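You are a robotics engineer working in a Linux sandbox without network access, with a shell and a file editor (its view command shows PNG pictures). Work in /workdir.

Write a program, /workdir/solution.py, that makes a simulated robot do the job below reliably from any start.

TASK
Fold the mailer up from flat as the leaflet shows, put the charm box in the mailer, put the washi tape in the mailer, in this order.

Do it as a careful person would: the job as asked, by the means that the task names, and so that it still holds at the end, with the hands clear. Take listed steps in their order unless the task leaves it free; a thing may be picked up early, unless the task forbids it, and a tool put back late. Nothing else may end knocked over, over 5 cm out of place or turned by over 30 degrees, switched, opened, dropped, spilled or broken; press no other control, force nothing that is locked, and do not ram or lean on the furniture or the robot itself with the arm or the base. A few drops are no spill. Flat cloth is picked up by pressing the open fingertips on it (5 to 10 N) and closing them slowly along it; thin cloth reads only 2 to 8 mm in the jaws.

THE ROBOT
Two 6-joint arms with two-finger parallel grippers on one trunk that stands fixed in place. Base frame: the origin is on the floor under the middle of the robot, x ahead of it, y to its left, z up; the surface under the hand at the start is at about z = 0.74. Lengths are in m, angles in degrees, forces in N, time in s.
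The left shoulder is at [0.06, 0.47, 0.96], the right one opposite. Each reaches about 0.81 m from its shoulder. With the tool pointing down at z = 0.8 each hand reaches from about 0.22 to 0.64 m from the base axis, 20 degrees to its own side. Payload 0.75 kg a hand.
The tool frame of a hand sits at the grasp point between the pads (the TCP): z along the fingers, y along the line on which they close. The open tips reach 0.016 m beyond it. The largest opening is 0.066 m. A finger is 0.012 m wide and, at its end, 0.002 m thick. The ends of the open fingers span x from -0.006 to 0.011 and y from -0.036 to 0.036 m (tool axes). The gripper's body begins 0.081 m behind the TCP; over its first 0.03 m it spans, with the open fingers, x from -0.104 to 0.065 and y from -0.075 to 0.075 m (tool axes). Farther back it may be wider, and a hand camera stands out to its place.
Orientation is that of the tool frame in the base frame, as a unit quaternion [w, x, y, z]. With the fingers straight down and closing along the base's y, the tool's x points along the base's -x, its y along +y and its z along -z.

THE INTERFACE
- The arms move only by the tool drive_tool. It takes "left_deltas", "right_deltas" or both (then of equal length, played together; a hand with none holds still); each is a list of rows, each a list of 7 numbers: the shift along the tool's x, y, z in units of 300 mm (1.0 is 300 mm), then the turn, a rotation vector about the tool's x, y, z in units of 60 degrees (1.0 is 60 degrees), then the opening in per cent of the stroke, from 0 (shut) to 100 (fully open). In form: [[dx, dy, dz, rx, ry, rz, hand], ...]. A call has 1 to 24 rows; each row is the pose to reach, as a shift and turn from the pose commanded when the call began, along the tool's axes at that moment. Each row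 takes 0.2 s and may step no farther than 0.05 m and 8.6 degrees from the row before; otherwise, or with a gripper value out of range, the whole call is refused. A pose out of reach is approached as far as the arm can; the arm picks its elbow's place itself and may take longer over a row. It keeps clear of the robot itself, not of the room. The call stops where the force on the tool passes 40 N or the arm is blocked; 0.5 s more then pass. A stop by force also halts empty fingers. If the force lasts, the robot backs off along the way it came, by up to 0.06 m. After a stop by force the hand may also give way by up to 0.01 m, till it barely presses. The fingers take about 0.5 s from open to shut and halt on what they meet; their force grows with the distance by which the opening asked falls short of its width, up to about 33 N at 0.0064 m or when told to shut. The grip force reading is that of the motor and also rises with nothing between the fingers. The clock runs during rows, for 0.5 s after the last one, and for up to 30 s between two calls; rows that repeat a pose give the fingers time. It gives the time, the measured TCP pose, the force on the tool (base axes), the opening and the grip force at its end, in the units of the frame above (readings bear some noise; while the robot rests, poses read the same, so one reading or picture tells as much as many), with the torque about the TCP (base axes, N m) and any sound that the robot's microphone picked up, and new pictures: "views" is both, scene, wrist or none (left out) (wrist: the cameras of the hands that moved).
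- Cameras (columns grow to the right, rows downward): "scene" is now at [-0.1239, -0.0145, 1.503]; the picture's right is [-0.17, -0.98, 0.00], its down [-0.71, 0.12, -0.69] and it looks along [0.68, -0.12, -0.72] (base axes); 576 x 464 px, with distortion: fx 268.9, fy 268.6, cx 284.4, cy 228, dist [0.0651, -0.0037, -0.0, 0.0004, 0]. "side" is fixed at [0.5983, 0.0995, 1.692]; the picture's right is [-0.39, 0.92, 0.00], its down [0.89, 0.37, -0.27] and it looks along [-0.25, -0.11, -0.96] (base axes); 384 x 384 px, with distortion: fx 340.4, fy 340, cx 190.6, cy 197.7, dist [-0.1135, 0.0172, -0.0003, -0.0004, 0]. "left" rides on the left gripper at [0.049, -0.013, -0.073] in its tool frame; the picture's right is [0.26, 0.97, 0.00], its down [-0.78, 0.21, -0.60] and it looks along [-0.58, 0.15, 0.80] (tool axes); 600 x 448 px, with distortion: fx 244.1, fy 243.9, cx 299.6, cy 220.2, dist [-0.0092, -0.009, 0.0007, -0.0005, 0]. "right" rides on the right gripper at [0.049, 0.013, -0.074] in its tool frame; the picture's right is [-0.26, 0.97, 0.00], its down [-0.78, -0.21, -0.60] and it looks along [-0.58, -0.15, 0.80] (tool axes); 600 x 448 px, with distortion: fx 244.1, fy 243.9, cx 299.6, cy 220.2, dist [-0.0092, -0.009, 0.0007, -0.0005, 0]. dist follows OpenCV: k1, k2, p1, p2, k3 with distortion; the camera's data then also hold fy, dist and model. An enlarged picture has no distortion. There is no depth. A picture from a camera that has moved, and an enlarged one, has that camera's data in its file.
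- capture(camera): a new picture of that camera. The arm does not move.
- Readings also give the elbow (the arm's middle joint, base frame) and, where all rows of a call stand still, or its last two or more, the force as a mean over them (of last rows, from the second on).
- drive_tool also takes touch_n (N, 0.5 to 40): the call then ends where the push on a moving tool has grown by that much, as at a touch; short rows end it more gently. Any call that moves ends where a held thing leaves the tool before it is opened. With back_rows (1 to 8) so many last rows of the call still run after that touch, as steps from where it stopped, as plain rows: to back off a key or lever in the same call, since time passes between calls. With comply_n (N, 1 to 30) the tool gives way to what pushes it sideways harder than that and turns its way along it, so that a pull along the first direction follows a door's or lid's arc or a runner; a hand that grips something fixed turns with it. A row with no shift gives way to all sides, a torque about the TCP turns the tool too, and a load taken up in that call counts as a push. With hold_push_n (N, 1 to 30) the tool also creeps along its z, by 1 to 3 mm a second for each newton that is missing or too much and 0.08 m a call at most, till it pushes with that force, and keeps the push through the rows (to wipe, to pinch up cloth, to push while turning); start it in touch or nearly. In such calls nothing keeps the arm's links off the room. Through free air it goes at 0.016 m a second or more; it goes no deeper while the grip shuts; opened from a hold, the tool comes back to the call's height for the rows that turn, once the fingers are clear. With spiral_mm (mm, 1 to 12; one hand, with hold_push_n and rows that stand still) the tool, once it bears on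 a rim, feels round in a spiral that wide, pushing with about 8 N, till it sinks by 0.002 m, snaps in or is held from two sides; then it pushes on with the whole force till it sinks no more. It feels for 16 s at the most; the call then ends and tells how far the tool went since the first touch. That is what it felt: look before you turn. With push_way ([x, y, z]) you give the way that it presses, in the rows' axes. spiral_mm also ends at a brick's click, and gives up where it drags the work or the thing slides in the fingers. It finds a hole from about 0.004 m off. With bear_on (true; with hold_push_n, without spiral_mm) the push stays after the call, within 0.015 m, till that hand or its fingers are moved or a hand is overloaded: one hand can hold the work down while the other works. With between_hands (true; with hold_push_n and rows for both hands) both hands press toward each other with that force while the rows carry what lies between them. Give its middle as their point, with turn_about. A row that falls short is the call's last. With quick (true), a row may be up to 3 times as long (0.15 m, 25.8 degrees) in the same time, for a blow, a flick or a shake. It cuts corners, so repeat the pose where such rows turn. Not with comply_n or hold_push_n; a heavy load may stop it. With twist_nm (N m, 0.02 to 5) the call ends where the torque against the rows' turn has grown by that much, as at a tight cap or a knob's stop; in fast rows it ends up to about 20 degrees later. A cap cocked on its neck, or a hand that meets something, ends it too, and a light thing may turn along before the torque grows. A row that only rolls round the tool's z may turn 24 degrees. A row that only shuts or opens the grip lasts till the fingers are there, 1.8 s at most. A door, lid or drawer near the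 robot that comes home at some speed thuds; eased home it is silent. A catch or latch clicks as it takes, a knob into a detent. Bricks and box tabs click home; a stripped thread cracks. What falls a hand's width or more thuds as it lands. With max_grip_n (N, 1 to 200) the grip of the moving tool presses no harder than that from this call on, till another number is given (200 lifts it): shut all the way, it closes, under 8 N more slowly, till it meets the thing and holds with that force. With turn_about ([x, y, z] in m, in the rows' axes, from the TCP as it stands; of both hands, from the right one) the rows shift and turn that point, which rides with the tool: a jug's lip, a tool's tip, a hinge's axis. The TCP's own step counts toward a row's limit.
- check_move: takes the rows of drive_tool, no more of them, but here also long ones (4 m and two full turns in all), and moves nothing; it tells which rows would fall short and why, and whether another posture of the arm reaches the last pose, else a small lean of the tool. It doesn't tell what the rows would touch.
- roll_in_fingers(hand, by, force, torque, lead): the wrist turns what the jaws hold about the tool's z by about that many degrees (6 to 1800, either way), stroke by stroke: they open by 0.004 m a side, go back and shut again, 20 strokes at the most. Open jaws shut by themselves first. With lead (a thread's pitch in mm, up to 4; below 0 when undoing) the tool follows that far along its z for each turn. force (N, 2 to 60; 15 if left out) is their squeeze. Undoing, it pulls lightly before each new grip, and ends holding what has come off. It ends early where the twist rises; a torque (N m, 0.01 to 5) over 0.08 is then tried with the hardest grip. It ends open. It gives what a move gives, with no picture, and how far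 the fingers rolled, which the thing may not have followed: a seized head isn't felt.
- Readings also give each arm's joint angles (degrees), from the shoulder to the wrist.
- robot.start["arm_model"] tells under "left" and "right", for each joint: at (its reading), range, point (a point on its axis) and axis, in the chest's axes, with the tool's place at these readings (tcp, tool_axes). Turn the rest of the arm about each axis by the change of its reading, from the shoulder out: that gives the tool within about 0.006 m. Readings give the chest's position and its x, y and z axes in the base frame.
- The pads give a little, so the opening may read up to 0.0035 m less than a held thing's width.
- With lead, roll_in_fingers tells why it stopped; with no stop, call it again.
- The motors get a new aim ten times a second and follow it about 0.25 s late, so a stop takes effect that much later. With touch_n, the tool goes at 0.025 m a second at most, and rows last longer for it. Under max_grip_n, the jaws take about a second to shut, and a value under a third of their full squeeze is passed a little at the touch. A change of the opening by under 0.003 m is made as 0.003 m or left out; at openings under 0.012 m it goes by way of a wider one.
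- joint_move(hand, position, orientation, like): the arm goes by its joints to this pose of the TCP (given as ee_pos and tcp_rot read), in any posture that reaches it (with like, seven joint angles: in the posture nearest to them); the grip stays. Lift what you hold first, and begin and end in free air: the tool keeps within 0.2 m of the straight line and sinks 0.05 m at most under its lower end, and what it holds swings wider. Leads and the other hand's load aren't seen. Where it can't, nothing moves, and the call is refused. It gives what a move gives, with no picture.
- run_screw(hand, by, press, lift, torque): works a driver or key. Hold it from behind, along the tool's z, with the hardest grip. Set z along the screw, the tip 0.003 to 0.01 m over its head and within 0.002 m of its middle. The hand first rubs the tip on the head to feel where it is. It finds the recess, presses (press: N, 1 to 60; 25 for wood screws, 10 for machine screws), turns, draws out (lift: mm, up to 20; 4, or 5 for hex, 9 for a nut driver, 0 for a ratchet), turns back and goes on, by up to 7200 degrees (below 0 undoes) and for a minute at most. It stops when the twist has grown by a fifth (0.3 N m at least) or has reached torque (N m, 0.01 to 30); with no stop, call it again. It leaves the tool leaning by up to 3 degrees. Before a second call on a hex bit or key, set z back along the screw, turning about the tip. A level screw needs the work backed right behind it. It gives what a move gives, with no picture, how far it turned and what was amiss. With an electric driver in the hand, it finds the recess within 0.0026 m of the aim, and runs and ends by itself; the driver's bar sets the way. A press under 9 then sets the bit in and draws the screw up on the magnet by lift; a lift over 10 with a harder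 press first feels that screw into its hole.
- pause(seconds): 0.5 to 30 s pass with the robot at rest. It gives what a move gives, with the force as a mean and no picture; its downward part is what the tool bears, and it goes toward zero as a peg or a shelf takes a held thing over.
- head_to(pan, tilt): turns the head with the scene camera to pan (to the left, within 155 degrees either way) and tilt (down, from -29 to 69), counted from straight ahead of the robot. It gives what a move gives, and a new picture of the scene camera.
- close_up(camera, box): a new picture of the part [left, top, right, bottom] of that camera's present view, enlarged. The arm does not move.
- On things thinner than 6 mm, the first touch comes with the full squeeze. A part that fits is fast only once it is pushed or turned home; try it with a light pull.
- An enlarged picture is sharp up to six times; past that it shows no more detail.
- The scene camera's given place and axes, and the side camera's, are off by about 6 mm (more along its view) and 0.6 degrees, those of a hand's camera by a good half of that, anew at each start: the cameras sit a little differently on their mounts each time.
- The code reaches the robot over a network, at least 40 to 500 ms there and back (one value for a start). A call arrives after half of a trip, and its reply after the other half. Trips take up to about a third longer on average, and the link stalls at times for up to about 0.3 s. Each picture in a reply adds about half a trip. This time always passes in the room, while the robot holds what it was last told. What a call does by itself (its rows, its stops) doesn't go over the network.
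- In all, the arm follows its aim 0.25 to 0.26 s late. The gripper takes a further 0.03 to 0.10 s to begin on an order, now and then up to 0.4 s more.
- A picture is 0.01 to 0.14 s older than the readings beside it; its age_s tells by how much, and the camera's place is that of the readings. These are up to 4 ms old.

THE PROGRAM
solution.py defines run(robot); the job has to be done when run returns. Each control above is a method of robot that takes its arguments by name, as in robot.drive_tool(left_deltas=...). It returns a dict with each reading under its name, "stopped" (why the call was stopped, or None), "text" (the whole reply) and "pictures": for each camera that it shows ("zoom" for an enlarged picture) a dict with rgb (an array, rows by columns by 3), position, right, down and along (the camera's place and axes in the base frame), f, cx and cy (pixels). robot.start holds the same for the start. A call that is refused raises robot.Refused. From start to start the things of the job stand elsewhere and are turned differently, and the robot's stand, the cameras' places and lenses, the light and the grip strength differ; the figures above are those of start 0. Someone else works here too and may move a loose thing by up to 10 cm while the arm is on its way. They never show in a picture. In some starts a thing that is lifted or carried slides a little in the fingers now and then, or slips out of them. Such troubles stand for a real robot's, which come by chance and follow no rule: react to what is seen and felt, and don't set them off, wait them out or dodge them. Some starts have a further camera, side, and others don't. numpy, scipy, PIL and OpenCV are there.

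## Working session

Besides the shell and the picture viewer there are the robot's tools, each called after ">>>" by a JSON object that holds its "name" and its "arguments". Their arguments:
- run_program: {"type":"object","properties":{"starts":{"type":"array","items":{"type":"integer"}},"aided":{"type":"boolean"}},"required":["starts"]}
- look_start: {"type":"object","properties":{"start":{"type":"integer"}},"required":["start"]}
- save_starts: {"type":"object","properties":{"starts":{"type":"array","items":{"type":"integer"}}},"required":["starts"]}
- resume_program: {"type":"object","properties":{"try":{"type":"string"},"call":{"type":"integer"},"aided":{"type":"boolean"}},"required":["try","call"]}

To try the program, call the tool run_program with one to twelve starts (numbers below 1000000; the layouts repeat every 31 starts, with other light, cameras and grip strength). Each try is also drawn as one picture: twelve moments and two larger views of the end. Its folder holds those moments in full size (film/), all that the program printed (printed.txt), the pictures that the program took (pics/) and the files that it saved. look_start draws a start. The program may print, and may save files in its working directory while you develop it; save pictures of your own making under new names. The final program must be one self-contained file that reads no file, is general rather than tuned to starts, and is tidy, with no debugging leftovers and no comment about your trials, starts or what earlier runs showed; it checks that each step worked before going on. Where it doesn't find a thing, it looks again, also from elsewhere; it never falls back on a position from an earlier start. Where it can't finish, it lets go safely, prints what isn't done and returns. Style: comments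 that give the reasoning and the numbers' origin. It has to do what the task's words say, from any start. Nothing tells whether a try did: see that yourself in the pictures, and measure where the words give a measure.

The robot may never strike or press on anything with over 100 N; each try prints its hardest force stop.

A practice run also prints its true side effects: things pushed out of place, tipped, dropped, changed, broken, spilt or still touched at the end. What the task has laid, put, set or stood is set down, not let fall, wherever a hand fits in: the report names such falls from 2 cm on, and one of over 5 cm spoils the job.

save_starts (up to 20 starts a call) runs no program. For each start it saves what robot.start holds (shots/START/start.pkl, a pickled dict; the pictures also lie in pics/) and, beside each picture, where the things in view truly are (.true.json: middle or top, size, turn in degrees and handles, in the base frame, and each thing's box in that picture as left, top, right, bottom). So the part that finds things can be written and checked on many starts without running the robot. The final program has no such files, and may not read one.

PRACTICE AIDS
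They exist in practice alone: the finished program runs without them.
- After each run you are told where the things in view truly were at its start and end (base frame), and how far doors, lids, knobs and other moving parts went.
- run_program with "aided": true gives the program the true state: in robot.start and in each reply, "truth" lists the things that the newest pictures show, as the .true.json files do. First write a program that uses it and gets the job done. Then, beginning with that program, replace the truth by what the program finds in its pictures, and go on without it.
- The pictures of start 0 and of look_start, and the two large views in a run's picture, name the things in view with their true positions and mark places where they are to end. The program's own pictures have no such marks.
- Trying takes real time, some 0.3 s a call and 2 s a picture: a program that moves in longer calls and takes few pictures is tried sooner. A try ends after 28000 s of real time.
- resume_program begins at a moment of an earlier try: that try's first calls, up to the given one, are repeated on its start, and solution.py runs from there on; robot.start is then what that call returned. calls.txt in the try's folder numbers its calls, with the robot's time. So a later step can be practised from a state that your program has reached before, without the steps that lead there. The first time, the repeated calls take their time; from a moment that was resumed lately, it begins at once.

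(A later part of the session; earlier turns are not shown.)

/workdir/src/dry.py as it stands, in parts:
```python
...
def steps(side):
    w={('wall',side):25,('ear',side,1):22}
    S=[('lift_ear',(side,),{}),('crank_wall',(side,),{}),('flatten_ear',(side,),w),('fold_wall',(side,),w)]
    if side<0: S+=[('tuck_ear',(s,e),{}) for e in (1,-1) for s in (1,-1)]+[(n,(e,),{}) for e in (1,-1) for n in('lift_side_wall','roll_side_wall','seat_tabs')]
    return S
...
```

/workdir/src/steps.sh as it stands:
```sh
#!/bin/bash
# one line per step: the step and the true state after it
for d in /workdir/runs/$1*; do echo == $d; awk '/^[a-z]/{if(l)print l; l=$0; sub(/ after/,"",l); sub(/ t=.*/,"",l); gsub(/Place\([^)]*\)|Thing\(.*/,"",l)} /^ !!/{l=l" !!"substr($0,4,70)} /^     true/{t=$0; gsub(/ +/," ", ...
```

>>> {"name": "run_program", "arguments": {"starts": [7,10,11,12,13,14], "aided": true}}

```text
start 7: the program ran to its end; ended at 695 s after 316 calls; force stops 0; side effects: none; picture: runs/068_start7/film.png
truly, at the start (base frame, m): mailer middle [0.391, 0.027, 0.741], turned -96.0 degrees; charm box middle [0.479, 0.331, 0.753], turned -153.0 degrees; mailer inside top [0.394, 0.026, 0.743], turned -96.0 degrees; washi tape middle [0.432, -0.339, 0.75], turned -108.0 degrees; mailer left outer wall middle [0.405, 0.166, 0.741], turned to 0.0 degrees (shut 90.0, open 0.0); mailer left wall top middle [0.409, 0.2, 0.741], turned to 0.0 degrees (shut 90.0, open 0.0); mailer left inner wall middle [0.413, 0.235, 0.741], turned to 0.0 degrees (shut 90.0, open 0.0); mailer left front ear middle [0.309, 0.171, 0.741], turned to 0.0 degrees (shut 90.0, open 0.0); mailer left back ear middle [0.501, 0.15, 0.741], turned to 0.0 degrees (shut 90.0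, open 0.0); mailer right wall top middle [0.372, -0.147, 0.741], turned to 0.0 degrees (shut 90.0, open 0.0); mailer right outer wall middle [0.376, -0.113, 0.741], turned to 0.0 degrees (shut 90.0, open 0.0); mailer front wall middle [0.293, 0.037, 0.741], turned to 0.0 degrees (shut 90.0, open 0.0); mailer right inner wall middle [0.368, -0.181, 0.741], turned to 0.0 degrees (shut 90.0, open 0.0); mailer right front ear middle [0.28, -0.097, 0.741], turned to 0.0 degrees (shut 90.0, open 0.0); mailer back wall middle [0.488, 0.016, 0.741], turned to 0.0 degrees (shut 90.0, open 0.0); mailer right back ear middle [0.472, -0.118, 0.741], turned to 0.0 degrees (shut 90.0, open 0.0)
truly, at the end (base frame, m): mailer middle [0.46, 0.0, 0.741], turned -96.0 degrees; charm box middle [0.465, 0.03, 0.756], turned -96.0 degrees; mailer inside top [0.464, 0.0, 0.743], turned -96.0 degrees; washi tape middle [0.455, -0.041, 0.753], turned -86.0 degrees; mailer right wall top middle [0.449, -0.105, 0.805], turned to 80.9 degrees (shut 90.0, open 0.0); mailer left wall top middle [0.472, 0.105, 0.805], turned to 80.1 degrees (shut 90.0, open 0.0); mailer right outer wall middle [0.449, -0.108, 0.773], turned to 89.6 degrees (shut 90.0, open 0.0); sequin pot middle [0.53, -0.28, 0.759], turned -90.0 degrees; mailer left front ear middle [0.435, 0.108, 0.772], turned to 89.6 degrees (shut 90.0, open 0.0); mailer right front ear middle [0.412, -0.101, 0.772], turned to 89.6 degrees (shut 90.0, open 0.0); mailer right inner wall middle [0.45, -0.101, 0.775], turned to 98.4 degrees (shut 90.0, open 0.0); mailer left outer wall middle [0.472, 0.108, 0.773], turned to 89.6 degrees (shut 90.0, open 0.0); mailer right back ear middle [0.486, -0.108, 0.772], turned to 89.6 degrees (shut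 90.0, open 0.0); mailer left inner wall middle [0.471, 0.101, 0.775], turned to 99.1 degrees (shut 90.0, open 0.0); mailer left back ear middle [0.508, 0.101, 0.772], turned to 89.6 degrees (shut 90.0, open 0.0); mailer front wall middle [0.394, 0.007, 0.773], turned to 89.1 degrees (shut 90.0, open 0.0)
truly, parts that move: mailer left outer wall turns from 90 (shut) to 0 (open) degrees: 0 at the start, -2 to 90 on the way, 89.6 at the end; mailer left wall top turns from 90 (shut) to 0 (open) degrees: 0 at the start, 0 to 98.5 on the way, 80.1 at the end; mailer left inner wall turns from 90 (shut) to 0 (open) degrees: 0 at the start, -0.1 to 110.3 on the way, 99.1 at the end; mailer left front ear turns from 90 (shut) to 0 (open) degrees: 0 at the start, -77.9 to 172 on the way, 89.6 at the end; mailer left back ear turns from 90 (shut) to 0 (open) degrees: 0 at the start, -75.9 to 172 on the way, 89.6 at the end; mailer right wall top turns from 90 (shut) to 0 (open) degrees: 0 at the start, 0 to 99.6 on the way, 80.9 at the end; mailer right outer wall turns from 90 (shut) to 0 (open) degrees: 0 at the start, -0.1 to 90.4 on the way, 89.6 at the end; mailer front wall turns from 90 (shut) to 0 (open) degrees: 0 at the start, -0.1 to 161.2 on the way, 89.1 at the end
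The mailer is folded, and the charm box and the washi tape are in it.

start 10: the program ran to its end; ended at 973 s after 410 calls; force stops 1, the hardest at 40 N; side effects: none; picture: runs/068_start10/film.png
truly, at the start (base frame, m): mailer middle [0.45, -0.025, 0.741], turned 114.0 degrees; charm box middle [0.397, 0.365, 0.753], turned 79.0 degrees; mailer inside top [0.447, -0.027, 0.743], turned 114.0 degrees; washi tape middle [0.443, -0.398, 0.75], turned -177.0 degrees; sequin pot middle [0.48, -0.33, 0.759], turned -90.0 degrees; mailer left back ear middle [0.418, -0.188, 0.741], turned to 0.0 degrees (shut 90.0, open 0.0); mailer left wall top middle [0.522, -0.185, 0.741], turned to 0.0 degrees (shut 90.0, open 0.0); mailer left inner wall middle [0.536, -0.216, 0.741], turned to 0.0 degrees (shut 90.0, open 0.0); mailer left outer wall middle [0.508, -0.153, 0.741], turned to 0.0 degrees (shut 90.0, open 0.0); mailer right back ear middle [0.307, 0.058, 0.741], turned to 0.0 degrees (shut 90.0, open 0.0); mailer right outer wall middle [0.393, 0.102, 0.741], turned to 0.0 degrees (shut 90.0, open 0.0); mailer back wall middle [0.361, -0.066, 0.741], turned to 0.0 degrees (shut 90.0, open 0.0); mailer right wall top middle [0.378, 0.134, 0.741], turned to 0.0 degrees (shut 90.0, open 0.0); mailer right inner wall middle [0.364, 0.165, 0.741], turned to 0.0 degrees (shut 90.0, open 0.0); mailer left front ear middle [0.594, -0.108, 0.741], turned to 0.0 degrees (shut 90.0, open 0.0); mailer right front ear middle [0.483, 0.138, 0.741], turned to 0.0 degrees (shut 90.0, open 0.0)
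truly, at the end (base frame, m): mailer middle [0.464, 0.005, 0.741], turned 83.0 degrees; charm box middle [0.471, 0.031, 0.756], turned 83.0 degrees; mailer inside top [0.46, 0.005, 0.743], turned 83.0 degrees; washi tape middle [0.457, -0.038, 0.753], turned 180.0 degrees; mailer left wall top middle [0.45, -0.1, 0.805], turned to 80.8 degrees (shut 90.0, open 0.0); mailer right wall top middle [0.477, 0.109, 0.805], turned to 80.4 degrees (shut 90.0, open 0.0); sequin pot middle [0.48, -0.33, 0.759], turned -90.0 degrees; mailer right back ear middle [0.441, 0.114, 0.772], turned to 89.6 degrees (shut 90.0, open 0.0); mailer left outer wall middle [0.45, -0.103, 0.773], turned to 89.6 degrees (shut 90.0, open 0.0); mailer left back ear middle [0.414, -0.095, 0.772], turned to 89.6 degrees (shut 90.0, open 0.0); mailer left inner wall middle [0.451, -0.096, 0.775], turned to 98.5 degrees (shut 90.0, open 0.0); mailer right outer wall middle [0.478, 0.112, 0.773], turned to 89.6 degrees (shut 90.0, open 0.0); mailer left front ear middle [0.487, -0.104, 0.772], turned to 89.6 degrees (shut 90.0, open 0.0); mailer right inner wall middle [0.477, 0.105, 0.775], turned to 98.8 degrees (shut 90.0, open 0.0); mailer right front ear middle [0.514, 0.104, 0.772], turned to 89.6 degrees (shut 90.0, open 0.0); mailer back wall middle [0.397, 0.013, 0.773], turned to 89.2 degrees (shut 90.0, open 0.0)
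truly, parts that move: mailer left back ear turns from 90 (shut) to 0 (open) degrees: 0 at the start, -75.6 to 172 on the way, 89.6 at the end; mailer left wall top turns from 90 (shut) to 0 (open) degrees: 0 at the start, 0 to 99.5 on the way, 80.8 at the end; mailer left inner wall turns from 90 (shut) to 0 (open) degrees: 0 at the start, -0.1 to 108.6 on the way, 98.5 at the end; mailer left outer wall turns from 90 (shut) to 0 (open) degrees: 0 at the start, -0.1 to 90.4 on the way, 89.6 at the end; mailer right back ear turns from 90 (shut) to 0 (open) degrees: 0 at the start, -75.6 to 172 on the way, 89.6 at the end; mailer right outer wall turns from 90 (shut) to 0 (open) degrees: 0 at the start, -3.6 to 90.4 on the way, 89.6 at the end; mailer back wall turns from 90 (shut) to 0 (open) degrees: 0 at the start, -0.1 to 160.6 on the way, 89.2 at the end; mailer right wall top turns from 90 (shut) to 0 (open) degrees: 0 at the start, -0.9 to 99.1 on the way, 80.4 at the end
fold_wall: stopped in row 7 (right hand): the force on the tool passed its limit at 40 N (the readings are from after the stop); the commanded pose is now the measured one
The mailer is folded, and the charm box and the washi tape are in it.

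start 11: the program ran to its end; ended at 1015 s after 408 calls; force stops 1, the hardest at 40 N; side effects: none; picture: runs/068_start11/film.png
truly, at the start (base frame, m): mailer middle [0.458, 0.046, 0.741], turned -88.0 degrees; charm box middle [0.49, 0.357, 0.753], turned 105.0 degrees; mailer inside top [0.462, 0.047, 0.743], turned -88.0 degrees; washi tape middle [0.357, -0.288, 0.75], turned 28.0 degrees; mailer right front ear middle [0.366, -0.092, 0.741], turned to 0.0 degrees (shut 90.0, open 0.0); mailer right outer wall middle [0.463, -0.093, 0.741], turned to 0.0 degrees (shut 90.0, open 0.0); mailer right wall top middle [0.464, -0.128, 0.741], turned to 0.0 degrees (shut 90.0, open 0.0); mailer front wall middle [0.36, 0.043, 0.741], turned to 0.0 degrees (shut 90.0, open 0.0); mailer right inner wall middle [0.466, -0.163, 0.741], turned to 0.0 degrees (shut 90.0, open 0.0); mailer left front ear middle [0.356, 0.178, 0.741], turned to 0.0 degrees (shut 90.0, open 0.0); mailer right back ear middle [0.559, -0.085, 0.741], turned to 0.0 degrees (shut 90.0, open 0.0); mailer back wall middle [0.556, 0.05, 0.741], turned to 0.0 degrees (shut 90.0, open 0.0); mailer left outer wall middle [0.452, 0.186, 0.741], turned to 0.0 degrees (shut 90.0, open 0.0); mailer left wall top middle [0.451, 0.221, 0.741], turned to 0.0 degrees (shut 90.0, open 0.0); mailer left inner wall middle [0.45, 0.255, 0.741], turned to 0.0 degrees (shut 90.0, open 0.0); sequin pot middle [0.58, -0.33, 0.759], turned -90.0 degrees
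truly, at the end (base frame, m): mailer middle [0.468, 0.008, 0.741], turned -98.0 degrees; charm box middle [0.47, 0.035, 0.756], turned 172.0 degrees; mailer inside top [0.472, 0.008, 0.743], turned -98.0 degrees; washi tape middle [0.462, -0.032, 0.753], turned 68.0 degrees; mailer left wall top middle [0.482, 0.113, 0.805], turned to 80.3 degrees (shut 90.0, open 0.0); mailer right wall top middle [0.454, -0.096, 0.805], turned to 80.2 degrees (shut 90.0, open 0.0); mailer left front ear middle [0.446, 0.118, 0.772], turned to 89.6 degrees (shut 90.0, open 0.0); mailer right outer wall middle [0.453, -0.099, 0.773], turned to 89.6 degrees (shut 90.0, open 0.0); mailer left outer wall middle [0.483, 0.116, 0.773], turned to 89.6 degrees (shut 90.0, open 0.0); mailer left inner wall middle [0.482, 0.109, 0.775], turned to 98.9 degrees (shut 90.0, open 0.0); mailer right inner wall middle [0.454, -0.092, 0.775], turned to 99.0 degrees (shut 90.0, open 0.0); mailer right back ear middle [0.49, -0.101, 0.772], turned to 89.6 degrees (shut 90.0, open 0.0); mailer left back ear middle [0.519, 0.108, 0.772], turned to 89.6 degrees (shut 90.0, open 0.0); sequin pot middle [0.58, -0.33, 0.759], turned -90.0 degrees; mailer front wall middle [0.402, 0.018, 0.773], turned to 89.3 degrees (shut 90.0, open 0.0); mailer back wall middle [0.534, -0.001, 0.773], turned to 89.2 degrees (shut 90.0, open 0.0)
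truly, parts that move: mailer right front ear turns from 90 (shut) to 0 (open) degrees: 0 at the start, -78 to 172 on the way, 89.6 at the end; mailer right outer wall turns from 90 (shut) to 0 (open) degrees: 0 at the start, -0.1 to 90.4 on the way, 89.6 at the end; mailer right wall top turns from 90 (shut) to 0 (open) degrees: 0 at the start, -0.7 to 99.5 on the way, 80.2 at the end; mailer front wall turns from 90 (shut) to 0 (open) degrees: 0 at the start, -0.1 to 161.2 on the way, 89.3 at the end; mailer right inner wall turns from 90 (shut) to 0 (open) degrees: 0 at the start, -1.5 to 110.2 on the way, 99 at the end; mailer left front ear turns from 90 (shut) to 0 (open) degrees: 0 at the start, -78 to 172 on the way, 89.6 at the end; mailer right back ear turns from 90 (shut) to 0 (open) degrees: 0 at the start, -76.9 to 172 on the way, 89.6 at the end; mailer back wall turns from 90 (shut) to 0 (open) degrees: 0 at the start, 0 to 160.9 on the way, 89.2 at the end
fold_wall: stopped in row 8 (right hand): the force on the tool passed its limit at 40 N (the readings are from after the stop); the commanded pose is now the measured one
The mailer is folded, and the charm box and the washi tape are in it.

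start 12: the program ran to its end; ended at 712 s after 314 calls; force stops 0; side effects: none; picture: runs/068_start12/film.png
truly, at the start (base frame, m): mailer middle [0.502, -0.005, 0.741], turned -87.0 degrees; charm box middle [0.454, 0.301, 0.753], turned 13.0 degrees; mailer inside top [0.506, -0.005, 0.743], turned -87.0 degrees; washi tape middle [0.364, -0.311, 0.75], turned 78.0 degrees; mailer left front ear middle [0.399, 0.124, 0.741], turned to 0.0 degrees (shut 90.0, open 0.0); mailer left inner wall middle [0.491, 0.204, 0.741], turned to 0.0 degrees (shut 90.0, open 0.0); mailer left wall top middle [0.493, 0.169, 0.741], turned to 0.0 degrees (shut 90.0, open 0.0); mailer left outer wall middle [0.495, 0.135, 0.741], turned to 0.0 degrees (shut 90.0, open 0.0); mailer right front ear middle [0.413, -0.145, 0.741], turned to 0.0 degrees (shut 90.0, open 0.0); mailer left back ear middle [0.592, 0.135, 0.741], turned to 0.0 degrees (shut 90.0, open 0.0); mailer front wall middle [0.404, -0.01, 0.741], turned to 0.0 degrees (shut 90.0, open 0.0); mailer right outer wall middle [0.51, -0.145, 0.741], turned to 0.0 degrees (shut 90.0, open 0.0); mailer right wall top middle [0.511, -0.18, 0.741], turned to 0.0 degrees (shut 90.0, open 0.0); mailer right inner wall middle [0.513, -0.214, 0.741], turned to 0.0 degrees (shut 90.0, open 0.0); mailer back wall middle [0.6, 0.0, 0.741], turned to 0.0 degrees (shut 90.0, open 0.0); leaflet middle [0.744, 0.072, 0.873], turned -83.0 degrees
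truly, at the end (base frame, m): mailer middle [0.465, -0.001, 0.741], turned -99.0 degrees; charm box middle [0.466, 0.029, 0.756], turned 81.0 degrees; mailer inside top [0.469, -0.001, 0.743], turned -99.0 degrees; washi tape middle [0.461, -0.044, 0.753], turned 120.0 degrees; mailer right wall top middle [0.449, -0.105, 0.805], turned to 80.4 degrees (shut 90.0, open 0.0); mailer left wall top middle [0.481, 0.103, 0.805], turned to 79.9 degrees (shut 90.0, open 0.0); mailer right outer wall middle [0.449, -0.108, 0.773], turned to 89.6 degrees (shut 90.0, open 0.0); mailer left front ear middle [0.445, 0.109, 0.772], turned to 89.6 degrees (shut 90.0, open 0.0); mailer right front ear middle [0.413, -0.099, 0.772], turned to 89.6 degrees (shut 90.0, open 0.0); mailer right inner wall middle [0.45, -0.101, 0.775], turned to 98.9 degrees (shut 90.0, open 0.0); mailer right back ear middle [0.486, -0.11, 0.772], turned to 89.6 degrees (shut 90.0, open 0.0); mailer left outer wall middle [0.482, 0.107, 0.773], turned to 89.6 degrees (shut 90.0, open 0.0); mailer left inner wall middle [0.481, 0.1, 0.775], turned to 99.4 degrees (shut 90.0, open 0.0); mailer left back ear middle [0.518, 0.098, 0.772], turned to 89.6 degrees (shut 90.0, open 0.0); sequin pot middle [0.58, -0.33, 0.759], turned -90.0 degrees; mailer front wall middle [0.399, 0.01, 0.773], turned to 89.2 degrees (shut 90.0, open 0.0)
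truly, parts that move: mailer left front ear turns from 90 (shut) to 0 (open) degrees: 0 at the start, -75.9 to 172 on the way, 89.6 at the end; mailer left inner wall turns from 90 (shut) to 0 (open) degrees: 0 at the start, -0.1 to 110.7 on the way, 99.4 at the end; mailer left wall top turns from 90 (shut) to 0 (open) degrees: 0 at the start, 0 to 97.9 on the way, 79.9 at the end; mailer left outer wall turns from 90 (shut) to 0 (open) degrees: 0 at the start, -2.8 to 90 on the way, 89.6 at the end; mailer right front ear turns from 90 (shut) to 0 (open) degrees: 0 at the start, -75.9 to 172 on the way, 89.6 at the end; mailer left back ear turns from 90 (shut) to 0 (open) degrees: 0 at the start, -77.1 to 172 on the way, 89.6 at the end; mailer front wall turns from 90 (shut) to 0 (open) degrees: 0 at the start, -0.1 to 160.7 on the way, 89.2 at the end; mailer right outer wall turns from 90 (shut) to 0 (open) degrees: 0 at the start, 0 to 90.4 on the way, 89.6 at the end
The mailer is folded, and the charm box and the washi tape are in it.

start 13: the program ran to its end; ended at 730 s after 330 calls; force stops 0; side effects: none; picture: runs/068_start13/film.png
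truly, at the start (base frame, m): mailer middle [0.424, -0.043, 0.741], turned 68.0 degrees; charm box middle [0.568, 0.291, 0.753], turned -97.0 degrees; mailer inside top [0.42, -0.042, 0.743], turned 68.0 degrees; washi tape middle [0.574, -0.233, 0.75], turned -2.0 degrees; mailer right back ear middle [0.386, 0.118, 0.741], turned to 0.0 degrees (shut 90.0, open 0.0); mailer left back ear middle [0.283, -0.131, 0.741], turned to 0.0 degrees (shut 90.0, open 0.0); mailer left outer wall middle [0.371, -0.173, 0.741], turned to 0.0 degrees (shut 90.0, open 0.0); mailer left wall top middle [0.358, -0.205, 0.741], turned to 0.0 degrees (shut 90.0, open 0.0); mailer back wall middle [0.333, -0.006, 0.741], turned to 0.0 degrees (shut 90.0, open 0.0); mailer left inner wall middle [0.345, -0.237, 0.741], turned to 0.0 degrees (shut 90.0, open 0.0); mailer right outer wall middle [0.477, 0.086, 0.741], turned to 0.0 degrees (shut 90.0, open 0.0); mailer right wall top middle [0.49, 0.118, 0.741], turned to 0.0 degrees (shut 90.0, open 0.0); mailer left front ear middle [0.462, -0.205, 0.741], turned to 0.0 degrees (shut 90.0, open 0.0); mailer right inner wall middle [0.503, 0.15, 0.741], turned to 0.0 degrees (shut 90.0, open 0.0); mailer front wall middle [0.515, -0.081, 0.741], turned to 0.0 degrees (shut 90.0, open 0.0); mailer right front ear middle [0.565, 0.045, 0.741], turned to 0.0 degrees (shut 90.0, open 0.0)
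truly, at the end (base frame, m): mailer middle [0.454, 0.006, 0.741], turned 84.0 degrees; charm box middle [0.459, 0.034, 0.756], turned -96.0 degrees; mailer inside top [0.45, 0.007, 0.743], turned 84.0 degrees; washi tape middle [0.448, -0.031, 0.753], turned 38.0 degrees; mailer right wall top middle [0.466, 0.111, 0.805], turned to 80.5 degrees (shut 90.0, open 0.0); mailer left wall top middle [0.443, -0.098, 0.805], turned to 80.2 degrees (shut 90.0, open 0.0); mailer right back ear middle [0.429, 0.115, 0.772], turned to 89.6 degrees (shut 90.0, open 0.0); mailer right outer wall middle [0.466, 0.114, 0.773], turned to 89.6 degrees (shut 90.0, open 0.0); mailer right inner wall middle [0.465, 0.107, 0.775], turned to 98.7 degrees (shut 90.0, open 0.0); mailer left outer wall middle [0.442, -0.102, 0.773], turned to 89.6 degrees (shut 90.0, open 0.0); mailer left back ear middle [0.406, -0.094, 0.772], turned to 89.6 degrees (shut 90.0, open 0.0); mailer left inner wall middle [0.443, -0.094, 0.775], turned to 99.0 degrees (shut 90.0, open 0.0); mailer left front ear middle [0.479, -0.102, 0.772], turned to 89.6 degrees (shut 90.0, open 0.0); mailer right front ear middle [0.503, 0.107, 0.772], turned to 89.6 degrees (shut 90.0, open 0.0); sequin pot middle [0.58, -0.33, 0.759], turned -90.0 degrees; mailer back wall middle [0.388, 0.014, 0.773], turned to 89.2 degrees (shut 90.0, open 0.0)
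truly, parts that move: mailer right back ear turns from 90 (shut) to 0 (open) degrees: 0 at the start, -75.9 to 172 on the way, 89.6 at the end; mailer left back ear turns from 90 (shut) to 0 (open) degrees: 0 at the start, -75.9 to 172 on the way, 89.6 at the end; mailer left outer wall turns from 90 (shut) to 0 (open) degrees: 0 at the start, -0.1 to 90.3 on the way, 89.6 at the end; mailer left wall top turns from 90 (shut) to 0 (open) degrees: 0 at the start, 0 to 99.1 on the way, 80.2 at the end; mailer back wall turns from 90 (shut) to 0 (open) degrees: 0 at the start, -0.1 to 160.6 on the way, 89.2 at the end; mailer left inner wall turns from 90 (shut) to 0 (open) degrees: 0 at the start, -1.6 to 110.4 on the way, 99 at the end; mailer right outer wall turns from 90 (shut) to 0 (open) degrees: 0 at the start, -3.6 to 90.4 on the way, 89.6 at the end; mailer right wall top turns from 90 (shut) to 0 (open) degrees: 0 at the start, 0 to 98.9 on the way, 80.5 at the end
The mailer is folded, and the charm box and the washi tape are in it.

start 14: the program ran to its end; ended at 849 s after 365 calls; force stops 0; side effects: none; picture: runs/068_start14/film.png
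truly, at the start (base frame, m): mailer middle [0.472, -0.123, 0.741], turned -85.0 degrees; charm box middle [0.513, 0.286, 0.753], turned 176.0 degrees; mailer inside top [0.476, -0.122, 0.743], turned -85.0 degrees; washi tape middle [0.453, -0.456, 0.75], turned -133.0 degrees; mailer left front ear middle [0.365, 0.004, 0.741], turned to 0.0 degrees (shut 90.0, open 0.0); mailer left wall top middle [0.458, 0.052, 0.741], turned to 0.0 degrees (shut 90.0, open 0.0); mailer left outer wall middle [0.461, 0.017, 0.741], turned to 0.0 degrees (shut 90.0, open 0.0); mailer left inner wall middle [0.455, 0.086, 0.741], turned to 0.0 degrees (shut 90.0, open 0.0); mailer right wall top middle [0.486, -0.297, 0.741], turned to 0.0 degrees (shut 90.0, open 0.0); mailer right inner wall middle [0.488, -0.331, 0.741], turned to 0.0 degrees (shut 90.0, open 0.0); mailer right outer wall middle [0.483, -0.262, 0.741], turned to 0.0 degrees (shut 90.0, open 0.0); mailer right front ear middle [0.386, -0.265, 0.741], turned to 0.0 degrees (shut 90.0, open 0.0); mailer front wall middle [0.374, -0.131, 0.741], turned to 0.0 degrees (shut 90.0, open 0.0); mailer right back ear middle [0.579, -0.249, 0.741], turned to 0.0 degrees (shut 90.0, open 0.0); mailer left back ear middle [0.557, 0.019, 0.741], turned to 0.0 degrees (shut 90.0, open 0.0); sequin pot middle [0.58, -0.48, 0.759], turned -90.0 degrees
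truly, at the end (base frame, m): mailer middle [0.451, 0.005, 0.741], turned -95.0 degrees; charm box middle [0.451, 0.035, 0.756], turned 175.0 degrees; mailer inside top [0.455, 0.005, 0.743], turned -95.0 degrees; washi tape middle [0.449, -0.036, 0.753], turned -105.0 degrees; mailer right wall top middle [0.443, -0.1, 0.805], turned to 80.2 degrees (shut 90.0, open 0.0); mailer left wall top middle [0.46, 0.11, 0.805], turned to 80.3 degrees (shut 90.0, open 0.0); mailer left front ear middle [0.423, 0.113, 0.772], turned to 89.6 degrees (shut 90.0, open 0.0); mailer right outer wall middle [0.443, -0.103, 0.773], turned to 89.6 degrees (shut 90.0, open 0.0); mailer right front ear middle [0.406, -0.096, 0.772], turned to 89.6 degrees (shut 90.0, open 0.0); mailer left outer wall middle [0.46, 0.113, 0.773], turned to 89.6 degrees (shut 90.0, open 0.0); mailer right inner wall middle [0.443, -0.096, 0.775], turned to 99.0 degrees (shut 90.0, open 0.0); mailer left inner wall middle [0.46, 0.106, 0.775], turned to 99.0 degrees (shut 90.0, open 0.0); mailer right back ear middle [0.48, -0.102, 0.772], turned to 89.6 degrees (shut 90.0, open 0.0); mailer left back ear middle [0.497, 0.107, 0.772], turned to 89.6 degrees (shut 90.0, open 0.0); mailer front wall middle [0.385, 0.011, 0.773], turned to 89.1 degrees (shut 90.0, open 0.0); mailer back wall middle [0.518, 0.0, 0.773], turned to 89.1 degrees (shut 90.0, open 0.0)
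truly, parts that move: mailer left front ear turns from 90 (shut) to 0 (open) degrees: 0 at the start, -73.8 to 172 on the way, 89.6 at the end; mailer left wall top turns from 90 (shut) to 0 (open) degrees: 0 at the start, -0.4 to 99.1 on the way, 80.3 at the end; mailer left outer wall turns from 90 (shut) to 0 (open) degrees: 0 at the start, -1.3 to 90.4 on the way, 89.6 at the end; mailer left inner wall turns from 90 (shut) to 0 (open) degrees: 0 at the start, 0 to 109.9 on the way, 99 at the end; mailer right wall top turns from 90 (shut) to 0 (open) degrees: 0 at the start, -0.7 to 99.5 on the way, 80.2 at the end; mailer right inner wall turns from 90 (shut) to 0 (open) degrees: 0 at the start, -1.6 to 107.5 on the way, 99 at the end; mailer right outer wall turns from 90 (shut) to 0 (open) degrees: 0 at the start, -0.1 to 90.4 on the way, 89.6 at the end; mailer right front ear turns from 90 (shut) to 0 (open) degrees: 0 at the start, -71.6 to 172 on the way, 89.6 at the end
The mailer is folded, and the charm box and the washi tape are in it.
```

```bash
cd /workdir/src; cat > retries.sh <<'E'
#!/bin/bash
# steps that were retried or stopped
/workdir/src/steps.sh $1 | awk '/^==/{print;next}{if($0~/, [1-9]\]/ && $1!="drag" && $1!="tuck_ear" || $0~/!!/ || $1=="lock_side_wall" || $0~/tuck_ear \[-?1, -?1, [1-9]/ || $0~/^drag \[, [2-9]/)print}' | cut -c1-120
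E
chmod +x retries.sh; ./retries.sh 068
```

```text
== /workdir/runs/068_start10
lift_ear [1, 1] #63 -> nan 0 | 24 0 0 0 | 0 0 0 0
flatten_ear [1, 1] #90 -> 20 nan | 16 0 0 0 | 0 -0 0 0
flatten_ear [1, 2] #97 -> 20 nan | 15 0 0 0 | 0 0 0 0
flatten_ear [1, 3] #104 -> 20 nan | 11 0 0 0 | 0 0 0 0
fold_wall [-1, 0] #165 !! fold_wall: Blocked stopped in row 7 (right hand): the force on the to
fold_wall [-1, 1] #191 -> nan 89 | -31 -39 -37 -37 | 0 0 0 0
lift_side_wall [1, 1] #274 -> nan 87 | 92 92 93 91 | 1 0 -1 0
lift_side_wall [1, 2] #284 -> nan 87 | 92 92 93 91 | 1 0 -2 0
lift_side_wall [1, 3] #294 -> nan 87 | 91 92 93 91 | 0 0 1 0
lift_side_wall [1, 4] #313 -> nan 87 | 91 91 93 91 | 24 0 2 0
== /workdir/runs/068_start11
lift_ear [1, 1] #63 -> nan 0 | 26 0 0 0 | 0 0 0 0
flatten_ear [1, 1] #100 -> 19 nan | 11 0 0 0 | -0 0 0 0
fold_wall [-1, 0] #162 !! fold_wall: Blocked stopped in row 8 (right hand): the force on the to
fold_wall [-1, 1] #188 -> nan 92 | -30 -38 -40 -40 | 0 0 0 0
lift_side_wall [1, 1] #261 -> nan 89 | 92 91 92 92 | 19 0 12 0
lift_side_wall [-1, 1] #297 -> nan 89 | 90 91 90 92 | 90 1 179 -1
lift_side_wall [-1, 2] #306 -> nan 89 | 90 91 90 92 | 90 0 179 -1
lift_side_wall [-1, 3] #315 -> nan 89 | 90 91 90 92 | 90 1 179 -2
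lift_side_wall [-1, 4] #324 -> nan 89 | 90 91 90 92 | 90 0 179 -0
lift_side_wall [-1, 5] #333 -> nan 89 | 90 91 90 92 | 90 0 179 1
lift_side_wall [-1, 6] #342 -> nan 89 | 90 91 90 92 | 90 18 179 9
== /workdir/runs/068_start12
flatten_ear [1, 1] #90 -> 21 nan | 12 0 0 0 | 0 0 0 0
flatten_ear [1, 2] #97 -> 21 nan | 10 0 0 0 | -0 0 0 0
== /workdir/runs/068_start13
lift_side_wall [-1, 1] #251 -> nan 88 | 90 91 90 91 | 90 9 179 19
lift_side_wall [-1, 2] #260 -> nan 88 | 90 91 90 91 | 90 12 179 20
== /workdir/runs/068_start14
lift_ear [-1, 1] #127 -> 88 -0 | -37 -37 23 1 | 0 0 1 0
lift_side_wall [-1, 1] #258 -> 88 88 | 90 92 90 91 | 90 1 179 -1
lift_side_wall [-1, 2] #269 -> 88 88 | 90 92 90 91 | 90 1 179 -2
lift_side_wall [-1, 3] #281 -> 88 88 | 90 92 90 91 | 90 0 179 -0
lift_side_wall [-1, 4] #290 -> 88 88 | 90 92 90 91 | 90 0 179 1
lift_side_wall [-1, 5] #301 -> 88 88 | 90 92 90 91 | 90 18 179 11
== /workdir/runs/068_start7
lift_side_wall [-1, 1] #251 -> 88 nan | 90 91 90 91 | 90 18 179 12
```

```bash
cd /workdir/src; wc -l *.py; cat a_core.py
```

```text
  351 a_core.py
  198 b_see.py
   52 c_job0.py
  157 c_model.py
  110 d_things.py
   30 dry.py
  148 e_eyes.py
  287 f_fold.py
  103 g_pack.py
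  169 h_job.py
   20 off.py
    6 pics.py
    6 raw.py
    6 ri.py
   18 truth.py
    6 x_ends.py
   25 x_lift.py
    9 x_roll.py
    5 x_wall.py
   17 z_cal.py
  111 z_dev.py
 1834 total
"""Fold a roll-end mailer up from its flat blank, then put the charm box and the washi tape in it.

The arms are soft and their joint readings are degrees off, so the program first calibrates
arms and cameras on the flat blank. It then follows the leaflet: long walls up, ears in, side
walls up and rolled over the ears till their tabs click into the floor. One hand holds the
floor down while the other folds. Before and after every fold a model of the mailer is fitted
to a picture; a fold that has not taken is made again.

Lengths are in m, forces in N. Joint angles are in radians, all other angles in degrees.
"""
import re
from collections import Counter
from contextlib import suppress
from dataclasses import astuple, dataclass, replace
from functools import partial

import cv2
import numpy as np
from scipy.optimize import least_squares
from scipy.spatial import cKDTree

X, Y, Z = np.eye(3)
DEG = np.pi / 180
TABLE = 0.74            # height of the table top
TIP = 0.016             # the fingertips lie this far beyond the TCP
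STROKE = 0.066          # widest opening
HOVER = 0.1             # fingertips at this height pass over standing walls
LEFT, RIGHT = 1, -1     # hands and ends of the mailer, by the sign of their y
BACK, FRONT = 1, -1     # long walls, by the sign of their x
HAND_NAME = {LEFT: "left", RIGHT: "right"}


class Blocked(Exception):
    """A move was stopped or fell short."""


class Moved(Exception):
    """A thing is no longer where it was seen."""


class GiveUp(Exception):
    """The job cannot be finished."""


# ---------------------------------------------------------------- geometry

def turn(vector):
    """Rotation matrix of a rotation vector (radians)."""
    return cv2.Rodrigues(np.asarray(vector, float))[0]


def turn_of(matrix):
    """Rotation vector of a rotation matrix."""
    return cv2.Rodrigues(np.ascontiguousarray(matrix))[0].ravel()


def from_quaternion(quaternion):
    w, v = quaternion[0], np.array(quaternion[1:], float)
    return turn(v * 2 * np.arctan2(np.linalg.norm(v), w) / max(np.linalg.norm(v), 1e-12))


def polar(angle):
    return np.array([np.cos(angle * DEG), np.sin(angle * DEG)])


def length(vector):
    return float(np.linalg.norm(vector))


@dataclass
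class Place:
    """A frame on the table top: z counts from the table, yaw from the base's x."""
    x: float = 0.0
    y: float = 0.0
    yaw: float = 0.0

    @property
    def point(self):
        return np.array([self.x, self.y])

    @property
    def axes(self):
        return turn(self.yaw * DEG * Z)

    def to_base(self, points):
        return np.asarray(points, float) @ self.axes.T + [self.x, self.y, TABLE]

    def from_base(self, points):
        return (np.asarray(points, float) - [self.x, self.y, TABLE]) @ self.axes

    def changed(self, name, by):
        return replace(self, **{name: getattr(self, name) + by})

    def towards(self, other, part):
        return Place(*(a + (b - a) * part for a, b in zip(astuple(self), astuple(other))))

    def distance(self, other, radius=0.12):
        """How far a point at that radius can lie apart in the two frames."""
        return length(self.point - other.point) + radius * abs(self.yaw - other.yaw) * DEG


DOWN = np.diag([-1.0, 1.0, -1.0])       # fingers straight down, closing along y


def jaws_along(hand, lean, pitch=0.0):
    """Tool axes with the jaws along y. The tips lean towards the middle and pitch towards +x."""
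    return turn(-hand * lean * DEG * X) @ turn(-pitch * DEG * Y) @ DOWN


def jaws_across(hand, lean, pitch=0.0):
    """As jaws_along, but the jaws close along x, and the camera is on the outer side."""
    return turn(-pitch * DEG * Y) @ turn(-hand * lean * DEG * X) @ turn(-hand * 90 * DEG * Z) @ DOWN


# ---------------------------------------------------------------- arms

# Links and joint ranges as robot.start["arm_model"] gives them; its third joint is fixed.
UPPER_ARM, FOREARM, WRIST_TO_TCP = np.array([0.06, 0.0, 0.3]), 0.3, 0.1997
JOINT_LOW = DEG * np.array([-175, -104, 13, -175, -105, -175])
JOINT_HIGH = DEG * np.array([175, 70, 178, 175, 126, 175])
# How the joints follow their aim, fitted to commanded and measured poses: the sag per N m of
# the arm's weight, the lag from friction, and the stiffness (N m per radian) against a push.
SAG = DEG * np.array([0, 0.14, 0.16, 0.6, 0.5, 0])
FRICTION = DEG * np.array([0.22, 0.75, 0.52, 0.25, 0.2, 0.35])
STIFFNESS = np.array([100, 220, 200, 15, 35, 12.0])


@dataclass
class Aim:
    """A waypoint for one hand, in the frame of the move."""
    tip: tuple                  # where the working fingertip is to be
    axes: np.ndarray            # tool axes
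    gap: float = 0.0            # opening
    finger: int = 0             # the working finger, by the sign of its tool y; 0: between the tips
    push: tuple = (0, 0, 0)     # force that the fingertip is to exert there
    squeeze: bool = False       # shut the jaws on something as thick as gap
    swing: bool = False         # go by the joints, which keeps big turns clear of the wrist's limits


def lever(finger, gap):
    """The working fingertip in tool axes."""
    return np.array([0, finger * gap / 2, TIP])


class Arm:
    """Kinematics of one arm, and the difference between what is asked, read and true."""

    def __init__(self, hand, reply):
        self.hand, self.name = hand, HAND_NAME[hand]
        self.shoulder = np.array([0.06, 0.47 * hand, 0.96])
        self.offset = np.zeros(6)       # true joint angles less their readings
        self.mount = np.zeros(6)        # true place of the hand's camera less the given one
        self.read(reply)
        self.settle()

    def chain(self, q):
        """TCP, tool axes, and a point on and the direction of each joint's axis."""
        up = -self.hand * Z
        a = turn(q[0] * up)
        b = a @ turn(q[1] * Y)
        c = b @ turn(q[2] * Y)
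        d = c @ turn(q[3] * up)
        e = d @ turn(q[4] * Y)
        tool = e @ turn(q[5] * up)
        elbow = self.shoulder + b @ UPPER_ARM
        wrist = elbow + c[:, 2] * FOREARM
        points = np.array([self.shoulder, self.shoulder, elbow, wrist, wrist, wrist])
        axes = np.array([up, b @ Y, c @ Y, d @ up, e @ Y, tool @ up])
        return wrist + tool[:, 2] * WRIST_TO_TCP, tool, points, axes

    def forward(self, q):
        return self.chain(q)[:2]

    def inverse(self, tcp, tool, near=None):
        """Joint angles with the elbow up, and the wrist bent forwards or else as in near."""
        reach = tcp - WRIST_TO_TCP * tool[:, 2] - self.shoulder
        upper, kink = length(UPPER_ARM), np.arctan2(UPPER_ARM[0], UPPER_ARM[2])
        bend = np.arccos(np.clip((reach @ reach - upper ** 2 - FOREARM ** 2) / (2 * upper * FOREARM), -1, 1))
        tilt = np.arctan2(length(reach[:2]), reach[2]) - np.arctan2(
            FOREARM * np.sin(bend), upper + FOREARM * np.cos(bend))
        heading = np.arctan2(reach[1], reach[0])
        w = (turn(heading * Z) @ turn((tilt + bend) * Y)).T @ tool
        q = np.array([-self.hand * heading, tilt - kink, bend + kink,
                      -self.hand * np.arctan2(w[1, 2], w[0, 2]), np.arccos(np.clip(w[2, 2], -1, 1)),
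                      -self.hand * np.arctan2(w[2, 1], -w[2, 0])])
        if near is None:
            return q
        flipped = q * [1, 1, 1, 1, -1, 1] + [0, 0, 0, np.pi, 0, np.pi]
        changes = [(option - near + np.pi) % (2 * np.pi) - np.pi for option in (q, flipped)]
        return near + min(changes, key=lambda change: np.abs(change).sum())

    def leeway(self, tip, tool):
        """By how many degrees the joints stay inside their ranges with the fingertips there."""
        q = self.inverse(tip - TIP * tool[:, 2], tool)
        # Near its straight position the wrist would have to whirl round, so it stays bent by 15 degrees.
        return min(*(q - JOINT_LOW), *(JOINT_HIGH - q), q[4] - 15 * DEG) / DEG

    def sag(self, q):
        """How far the arm's own weight (three point masses, kg) bends each joint."""
        _, tool, points, axes = self.chain(q)
        shoulder, elbow, wrist = points[1:4]
        torque = np.zeros(6)
        for mass, centre, n in ((0.8, (shoulder + elbow) / 2, 2), (0.9, (elbow + wrist) / 2, 3),
                                (0.9, wrist + 0.07 * tool[:, 2], 6)):
            torque[:n] += (np.cross(centre - points[:n], -9.81 * mass * Z) * axes[:n]).sum(1)
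        return SAG * torque

    def read(self, reply):
        coarse = DEG * np.delete(reply[self.name + "_joint angles"], 2)
        # The pose is given with more digits than the joint angles.
        self.reading = self.inverse(np.array(reply[self.name + "_ee_pos"], float),
                                    from_quaternion(reply[self.name + "_tcp_rot"]), coarse)
        self.opening = reply[self.name + "_finger_gap"]
        self.grip_force = reply[self.name + "_gripper_force"]

    def settle(self):
        """Take the arm's present posture for its aim, as the robot does after a stop."""
        self.q = self.reading + self.offset
        self.command = self.forward(self.reading - self.sag(self.q))
        self.lag = np.zeros(6)
        self.push = np.zeros(3)
        self.gap = self.asked_gap = float(np.clip(self.opening, 0, STROKE))

    def anchor(self):
        """Rows count from the commanded pose, which no reading gives: infer it from where the free arm rests."""
        miss = self.reading + self.offset - self.q
        # Only a part of it is taken, as the friction adds a millimetre of chance.
        self.command = self.forward(self.inverse(*self.command, self.q) + 0.6 * miss)

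    def fingertip(self, finger=0):
        """Where the fingertip truly is."""
        tcp, tool = self.forward(self.reading + self.offset)
        return tcp + tool @ lever(finger, self.opening)

    def command_for(self, q, push, tip):
        """The pose to ask for so that the joints truly come to q while the tip pushes."""
        self.lag = np.clip(self.lag + (q - self.q) / (0.15 * DEG), -1, 1)
        self.q = q
        tcp, tool, points, axes = self.chain(q)
        torque = np.cross(axes, tcp + tool @ tip - points) @ push
        asked = q - self.offset - self.sag(q) + FRICTION * self.lag + torque / STIFFNESS
        return self.forward(np.clip(asked, JOINT_LOW + 0.002, JOINT_HIGH - 0.002))

    def leg(self, aim, place, step):
        """The way to an aim: the number of rows it needs, and a function that makes a row."""
        q0, push0, gap0 = self.q, self.push, self.gap
        tcp0, tool0 = self.forward(q0)
        tip0, tip1 = tcp0 + tool0 @ lever(aim.finger, gap0), place.to_base(aim.tip)
        tool1, push1 = place.axes @ aim.axes, place.axes @ np.array(aim.push, float)
        q1 = self.inverse(tip1 - tool1 @ lever(aim.finger, aim.gap), tool1)
        twist = turn_of(tool0.T @ tool1)
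        # A row makes at most 6 degrees, 4 N or 12 mm of opening, so that the arm keeps up.
        rows = max(length(tip1 - tip0) / step, length(twist) / (6 * DEG), length(push1 - push0) / 4,
                   abs(aim.gap - gap0) / 0.012, np.abs(q1 - q0).max() / (7 * DEG) * aim.swing)

        def row(part):
            self.gap = gap0 + (aim.gap - gap0) * part
            self.push = push0 + (push1 - push0) * part
            tip = lever(aim.finger, self.gap)
            if aim.swing:
                tcp, tool = self.forward(q0 + (q1 - q0) * part)
                tcp = tcp + Z * max(0, min(tip0[2], tip1[2]) - (tcp + tool @ tip)[2])   # no dip on the way
            else:
                tool = tool0 @ turn(twist * part)
                tcp = tip0 + (tip1 - tip0) * part - tool @ tip
            # Openings under 12 mm go by way of wider ones, so none is asked for on the way.
            self.asked_gap = 0.0 if aim.squeeze else max(self.gap, min(aim.gap, 0.012)) * (aim.gap > 0)
            return (*self.command_for(self.inverse(tcp, tool, self.q), self.push, tip), self.asked_gap)

        return rows, row


class Rig:
    """Both arms: turns lists of waypoints into drive_tool calls."""

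    def __init__(self, robot):
        self.robot = robot
        self.arms = {hand: Arm(hand, robot.start) for hand in (LEFT, RIGHT)}
        self.clicks = 0         # heard so far

    def note(self, reply):
        for arm in self.arms.values():
            if arm.name + "_ee_pos" in reply:
                arm.read(reply)
        self.clicks += str(reply.get("heard", "")).count("click")
        return reply

    def move(self, place, paths, step=0.025, wait=0, carrying=False, **options):
        """Take each hand through its waypoints, in step with the other; wait adds rows at rest."""
        rows = {hand: [] for hand in paths}
        for i in range(max(map(len, paths.values()))):
            legs = {hand: self.arms[hand].leg(path[min(i, len(path) - 1)], place, step)
                    for hand, path in paths.items()}
            count = max(1, int(np.ceil(max(need for need, _ in legs.values()) - 1e-6)))
            for hand, (_, row) in legs.items():
                rows[hand] += [row(k / count) for k in range(1, count + 1)]
        return self.play({hand: part + part[-1:] * wait for hand, part in rows.items()}, carrying, options)

    def within_limits(self, rows):
        """Add rows where a step would pass the interface's 0.05 m or 8.6 degrees."""
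        last = {hand: self.arms[hand].command for hand in rows}
        result = {hand: [] for hand in rows}
        for row in zip(*rows.values()):
            steps = {hand: (tcp - last[hand][0], turn_of(last[hand][1].T @ tool), gap)
                     for hand, (tcp, tool, gap) in zip(rows, row)}
            count = int(np.ceil(max(max(length(shift) / 0.048, length(twist) / (8.3 * DEG), 1)
                                    for shift, twist, _ in steps.values())))
            for hand, (shift, twist, gap) in steps.items():
                tcp, tool = last[hand]
                result[hand] += [(tcp + shift * k / count, tool @ turn(twist * k / count), gap)
                                 for k in range(1, count + 1)]
                last[hand] = result[hand][-1][:2]
        return result

    def play(self, rows, carrying, options):
        """Send the rows, 24 to a call. Pictures, if asked for, come with the last call."""
        views = options.pop("views", "none")
        resumed = 0
        while True:
            rows = self.within_limits(rows)
            count = len(next(iter(rows.values())))
            deltas = {}
            for hand, part in rows.items():
                arm = self.arms[hand]
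                tcp0, tool0 = arm.command
                deltas[arm.name + "_deltas"] = [
                    np.r_[tool0.T @ (tcp - tcp0) / 0.3, turn_of(tool0.T @ tool) / (60 * DEG),
                          np.clip(100 * gap / STROKE, 0, 100)].tolist() for tcp, tool, gap in part[:24]]
                arm.command = part[:24][-1][:2]
            reply = self.note(self.robot.drive_tool(**deltas, **options, views=views if count <= 24 else "none"))
            stop = reply["stopped"] or ""
            if "held thing" in stop and not carrying and resumed < 6:
                # Card that swings out from between the fingers counts as a lost load: go on from there.
                resumed += 1
                done = int(re.search(r"row (\d+)", stop).group(1)) - 1
                rows = {hand: rows[hand][done:] if hand in rows else [(*arm.command, arm.asked_gap)] * (count - done)
                        for hand, arm in self.arms.items()}
                for arm in self.arms.values():
                    arm.command = arm.forward(arm.reading - arm.sag(arm.q))
            elif stop or "out of reach" in reply["text"]:
                for hand in self.arms if stop else rows:
                    self.arms[hand].settle()
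                raise Blocked(stop or "a pose was out of reach")
            elif count > 24:
                rows = {hand: part[24:] for hand, part in rows.items()}
            else:
                for arm in map(self.arms.get, rows):
                    if arm.fingertip()[2] > TABLE + 0.8 * HOVER:
                        arm.anchor()
                return reply
```

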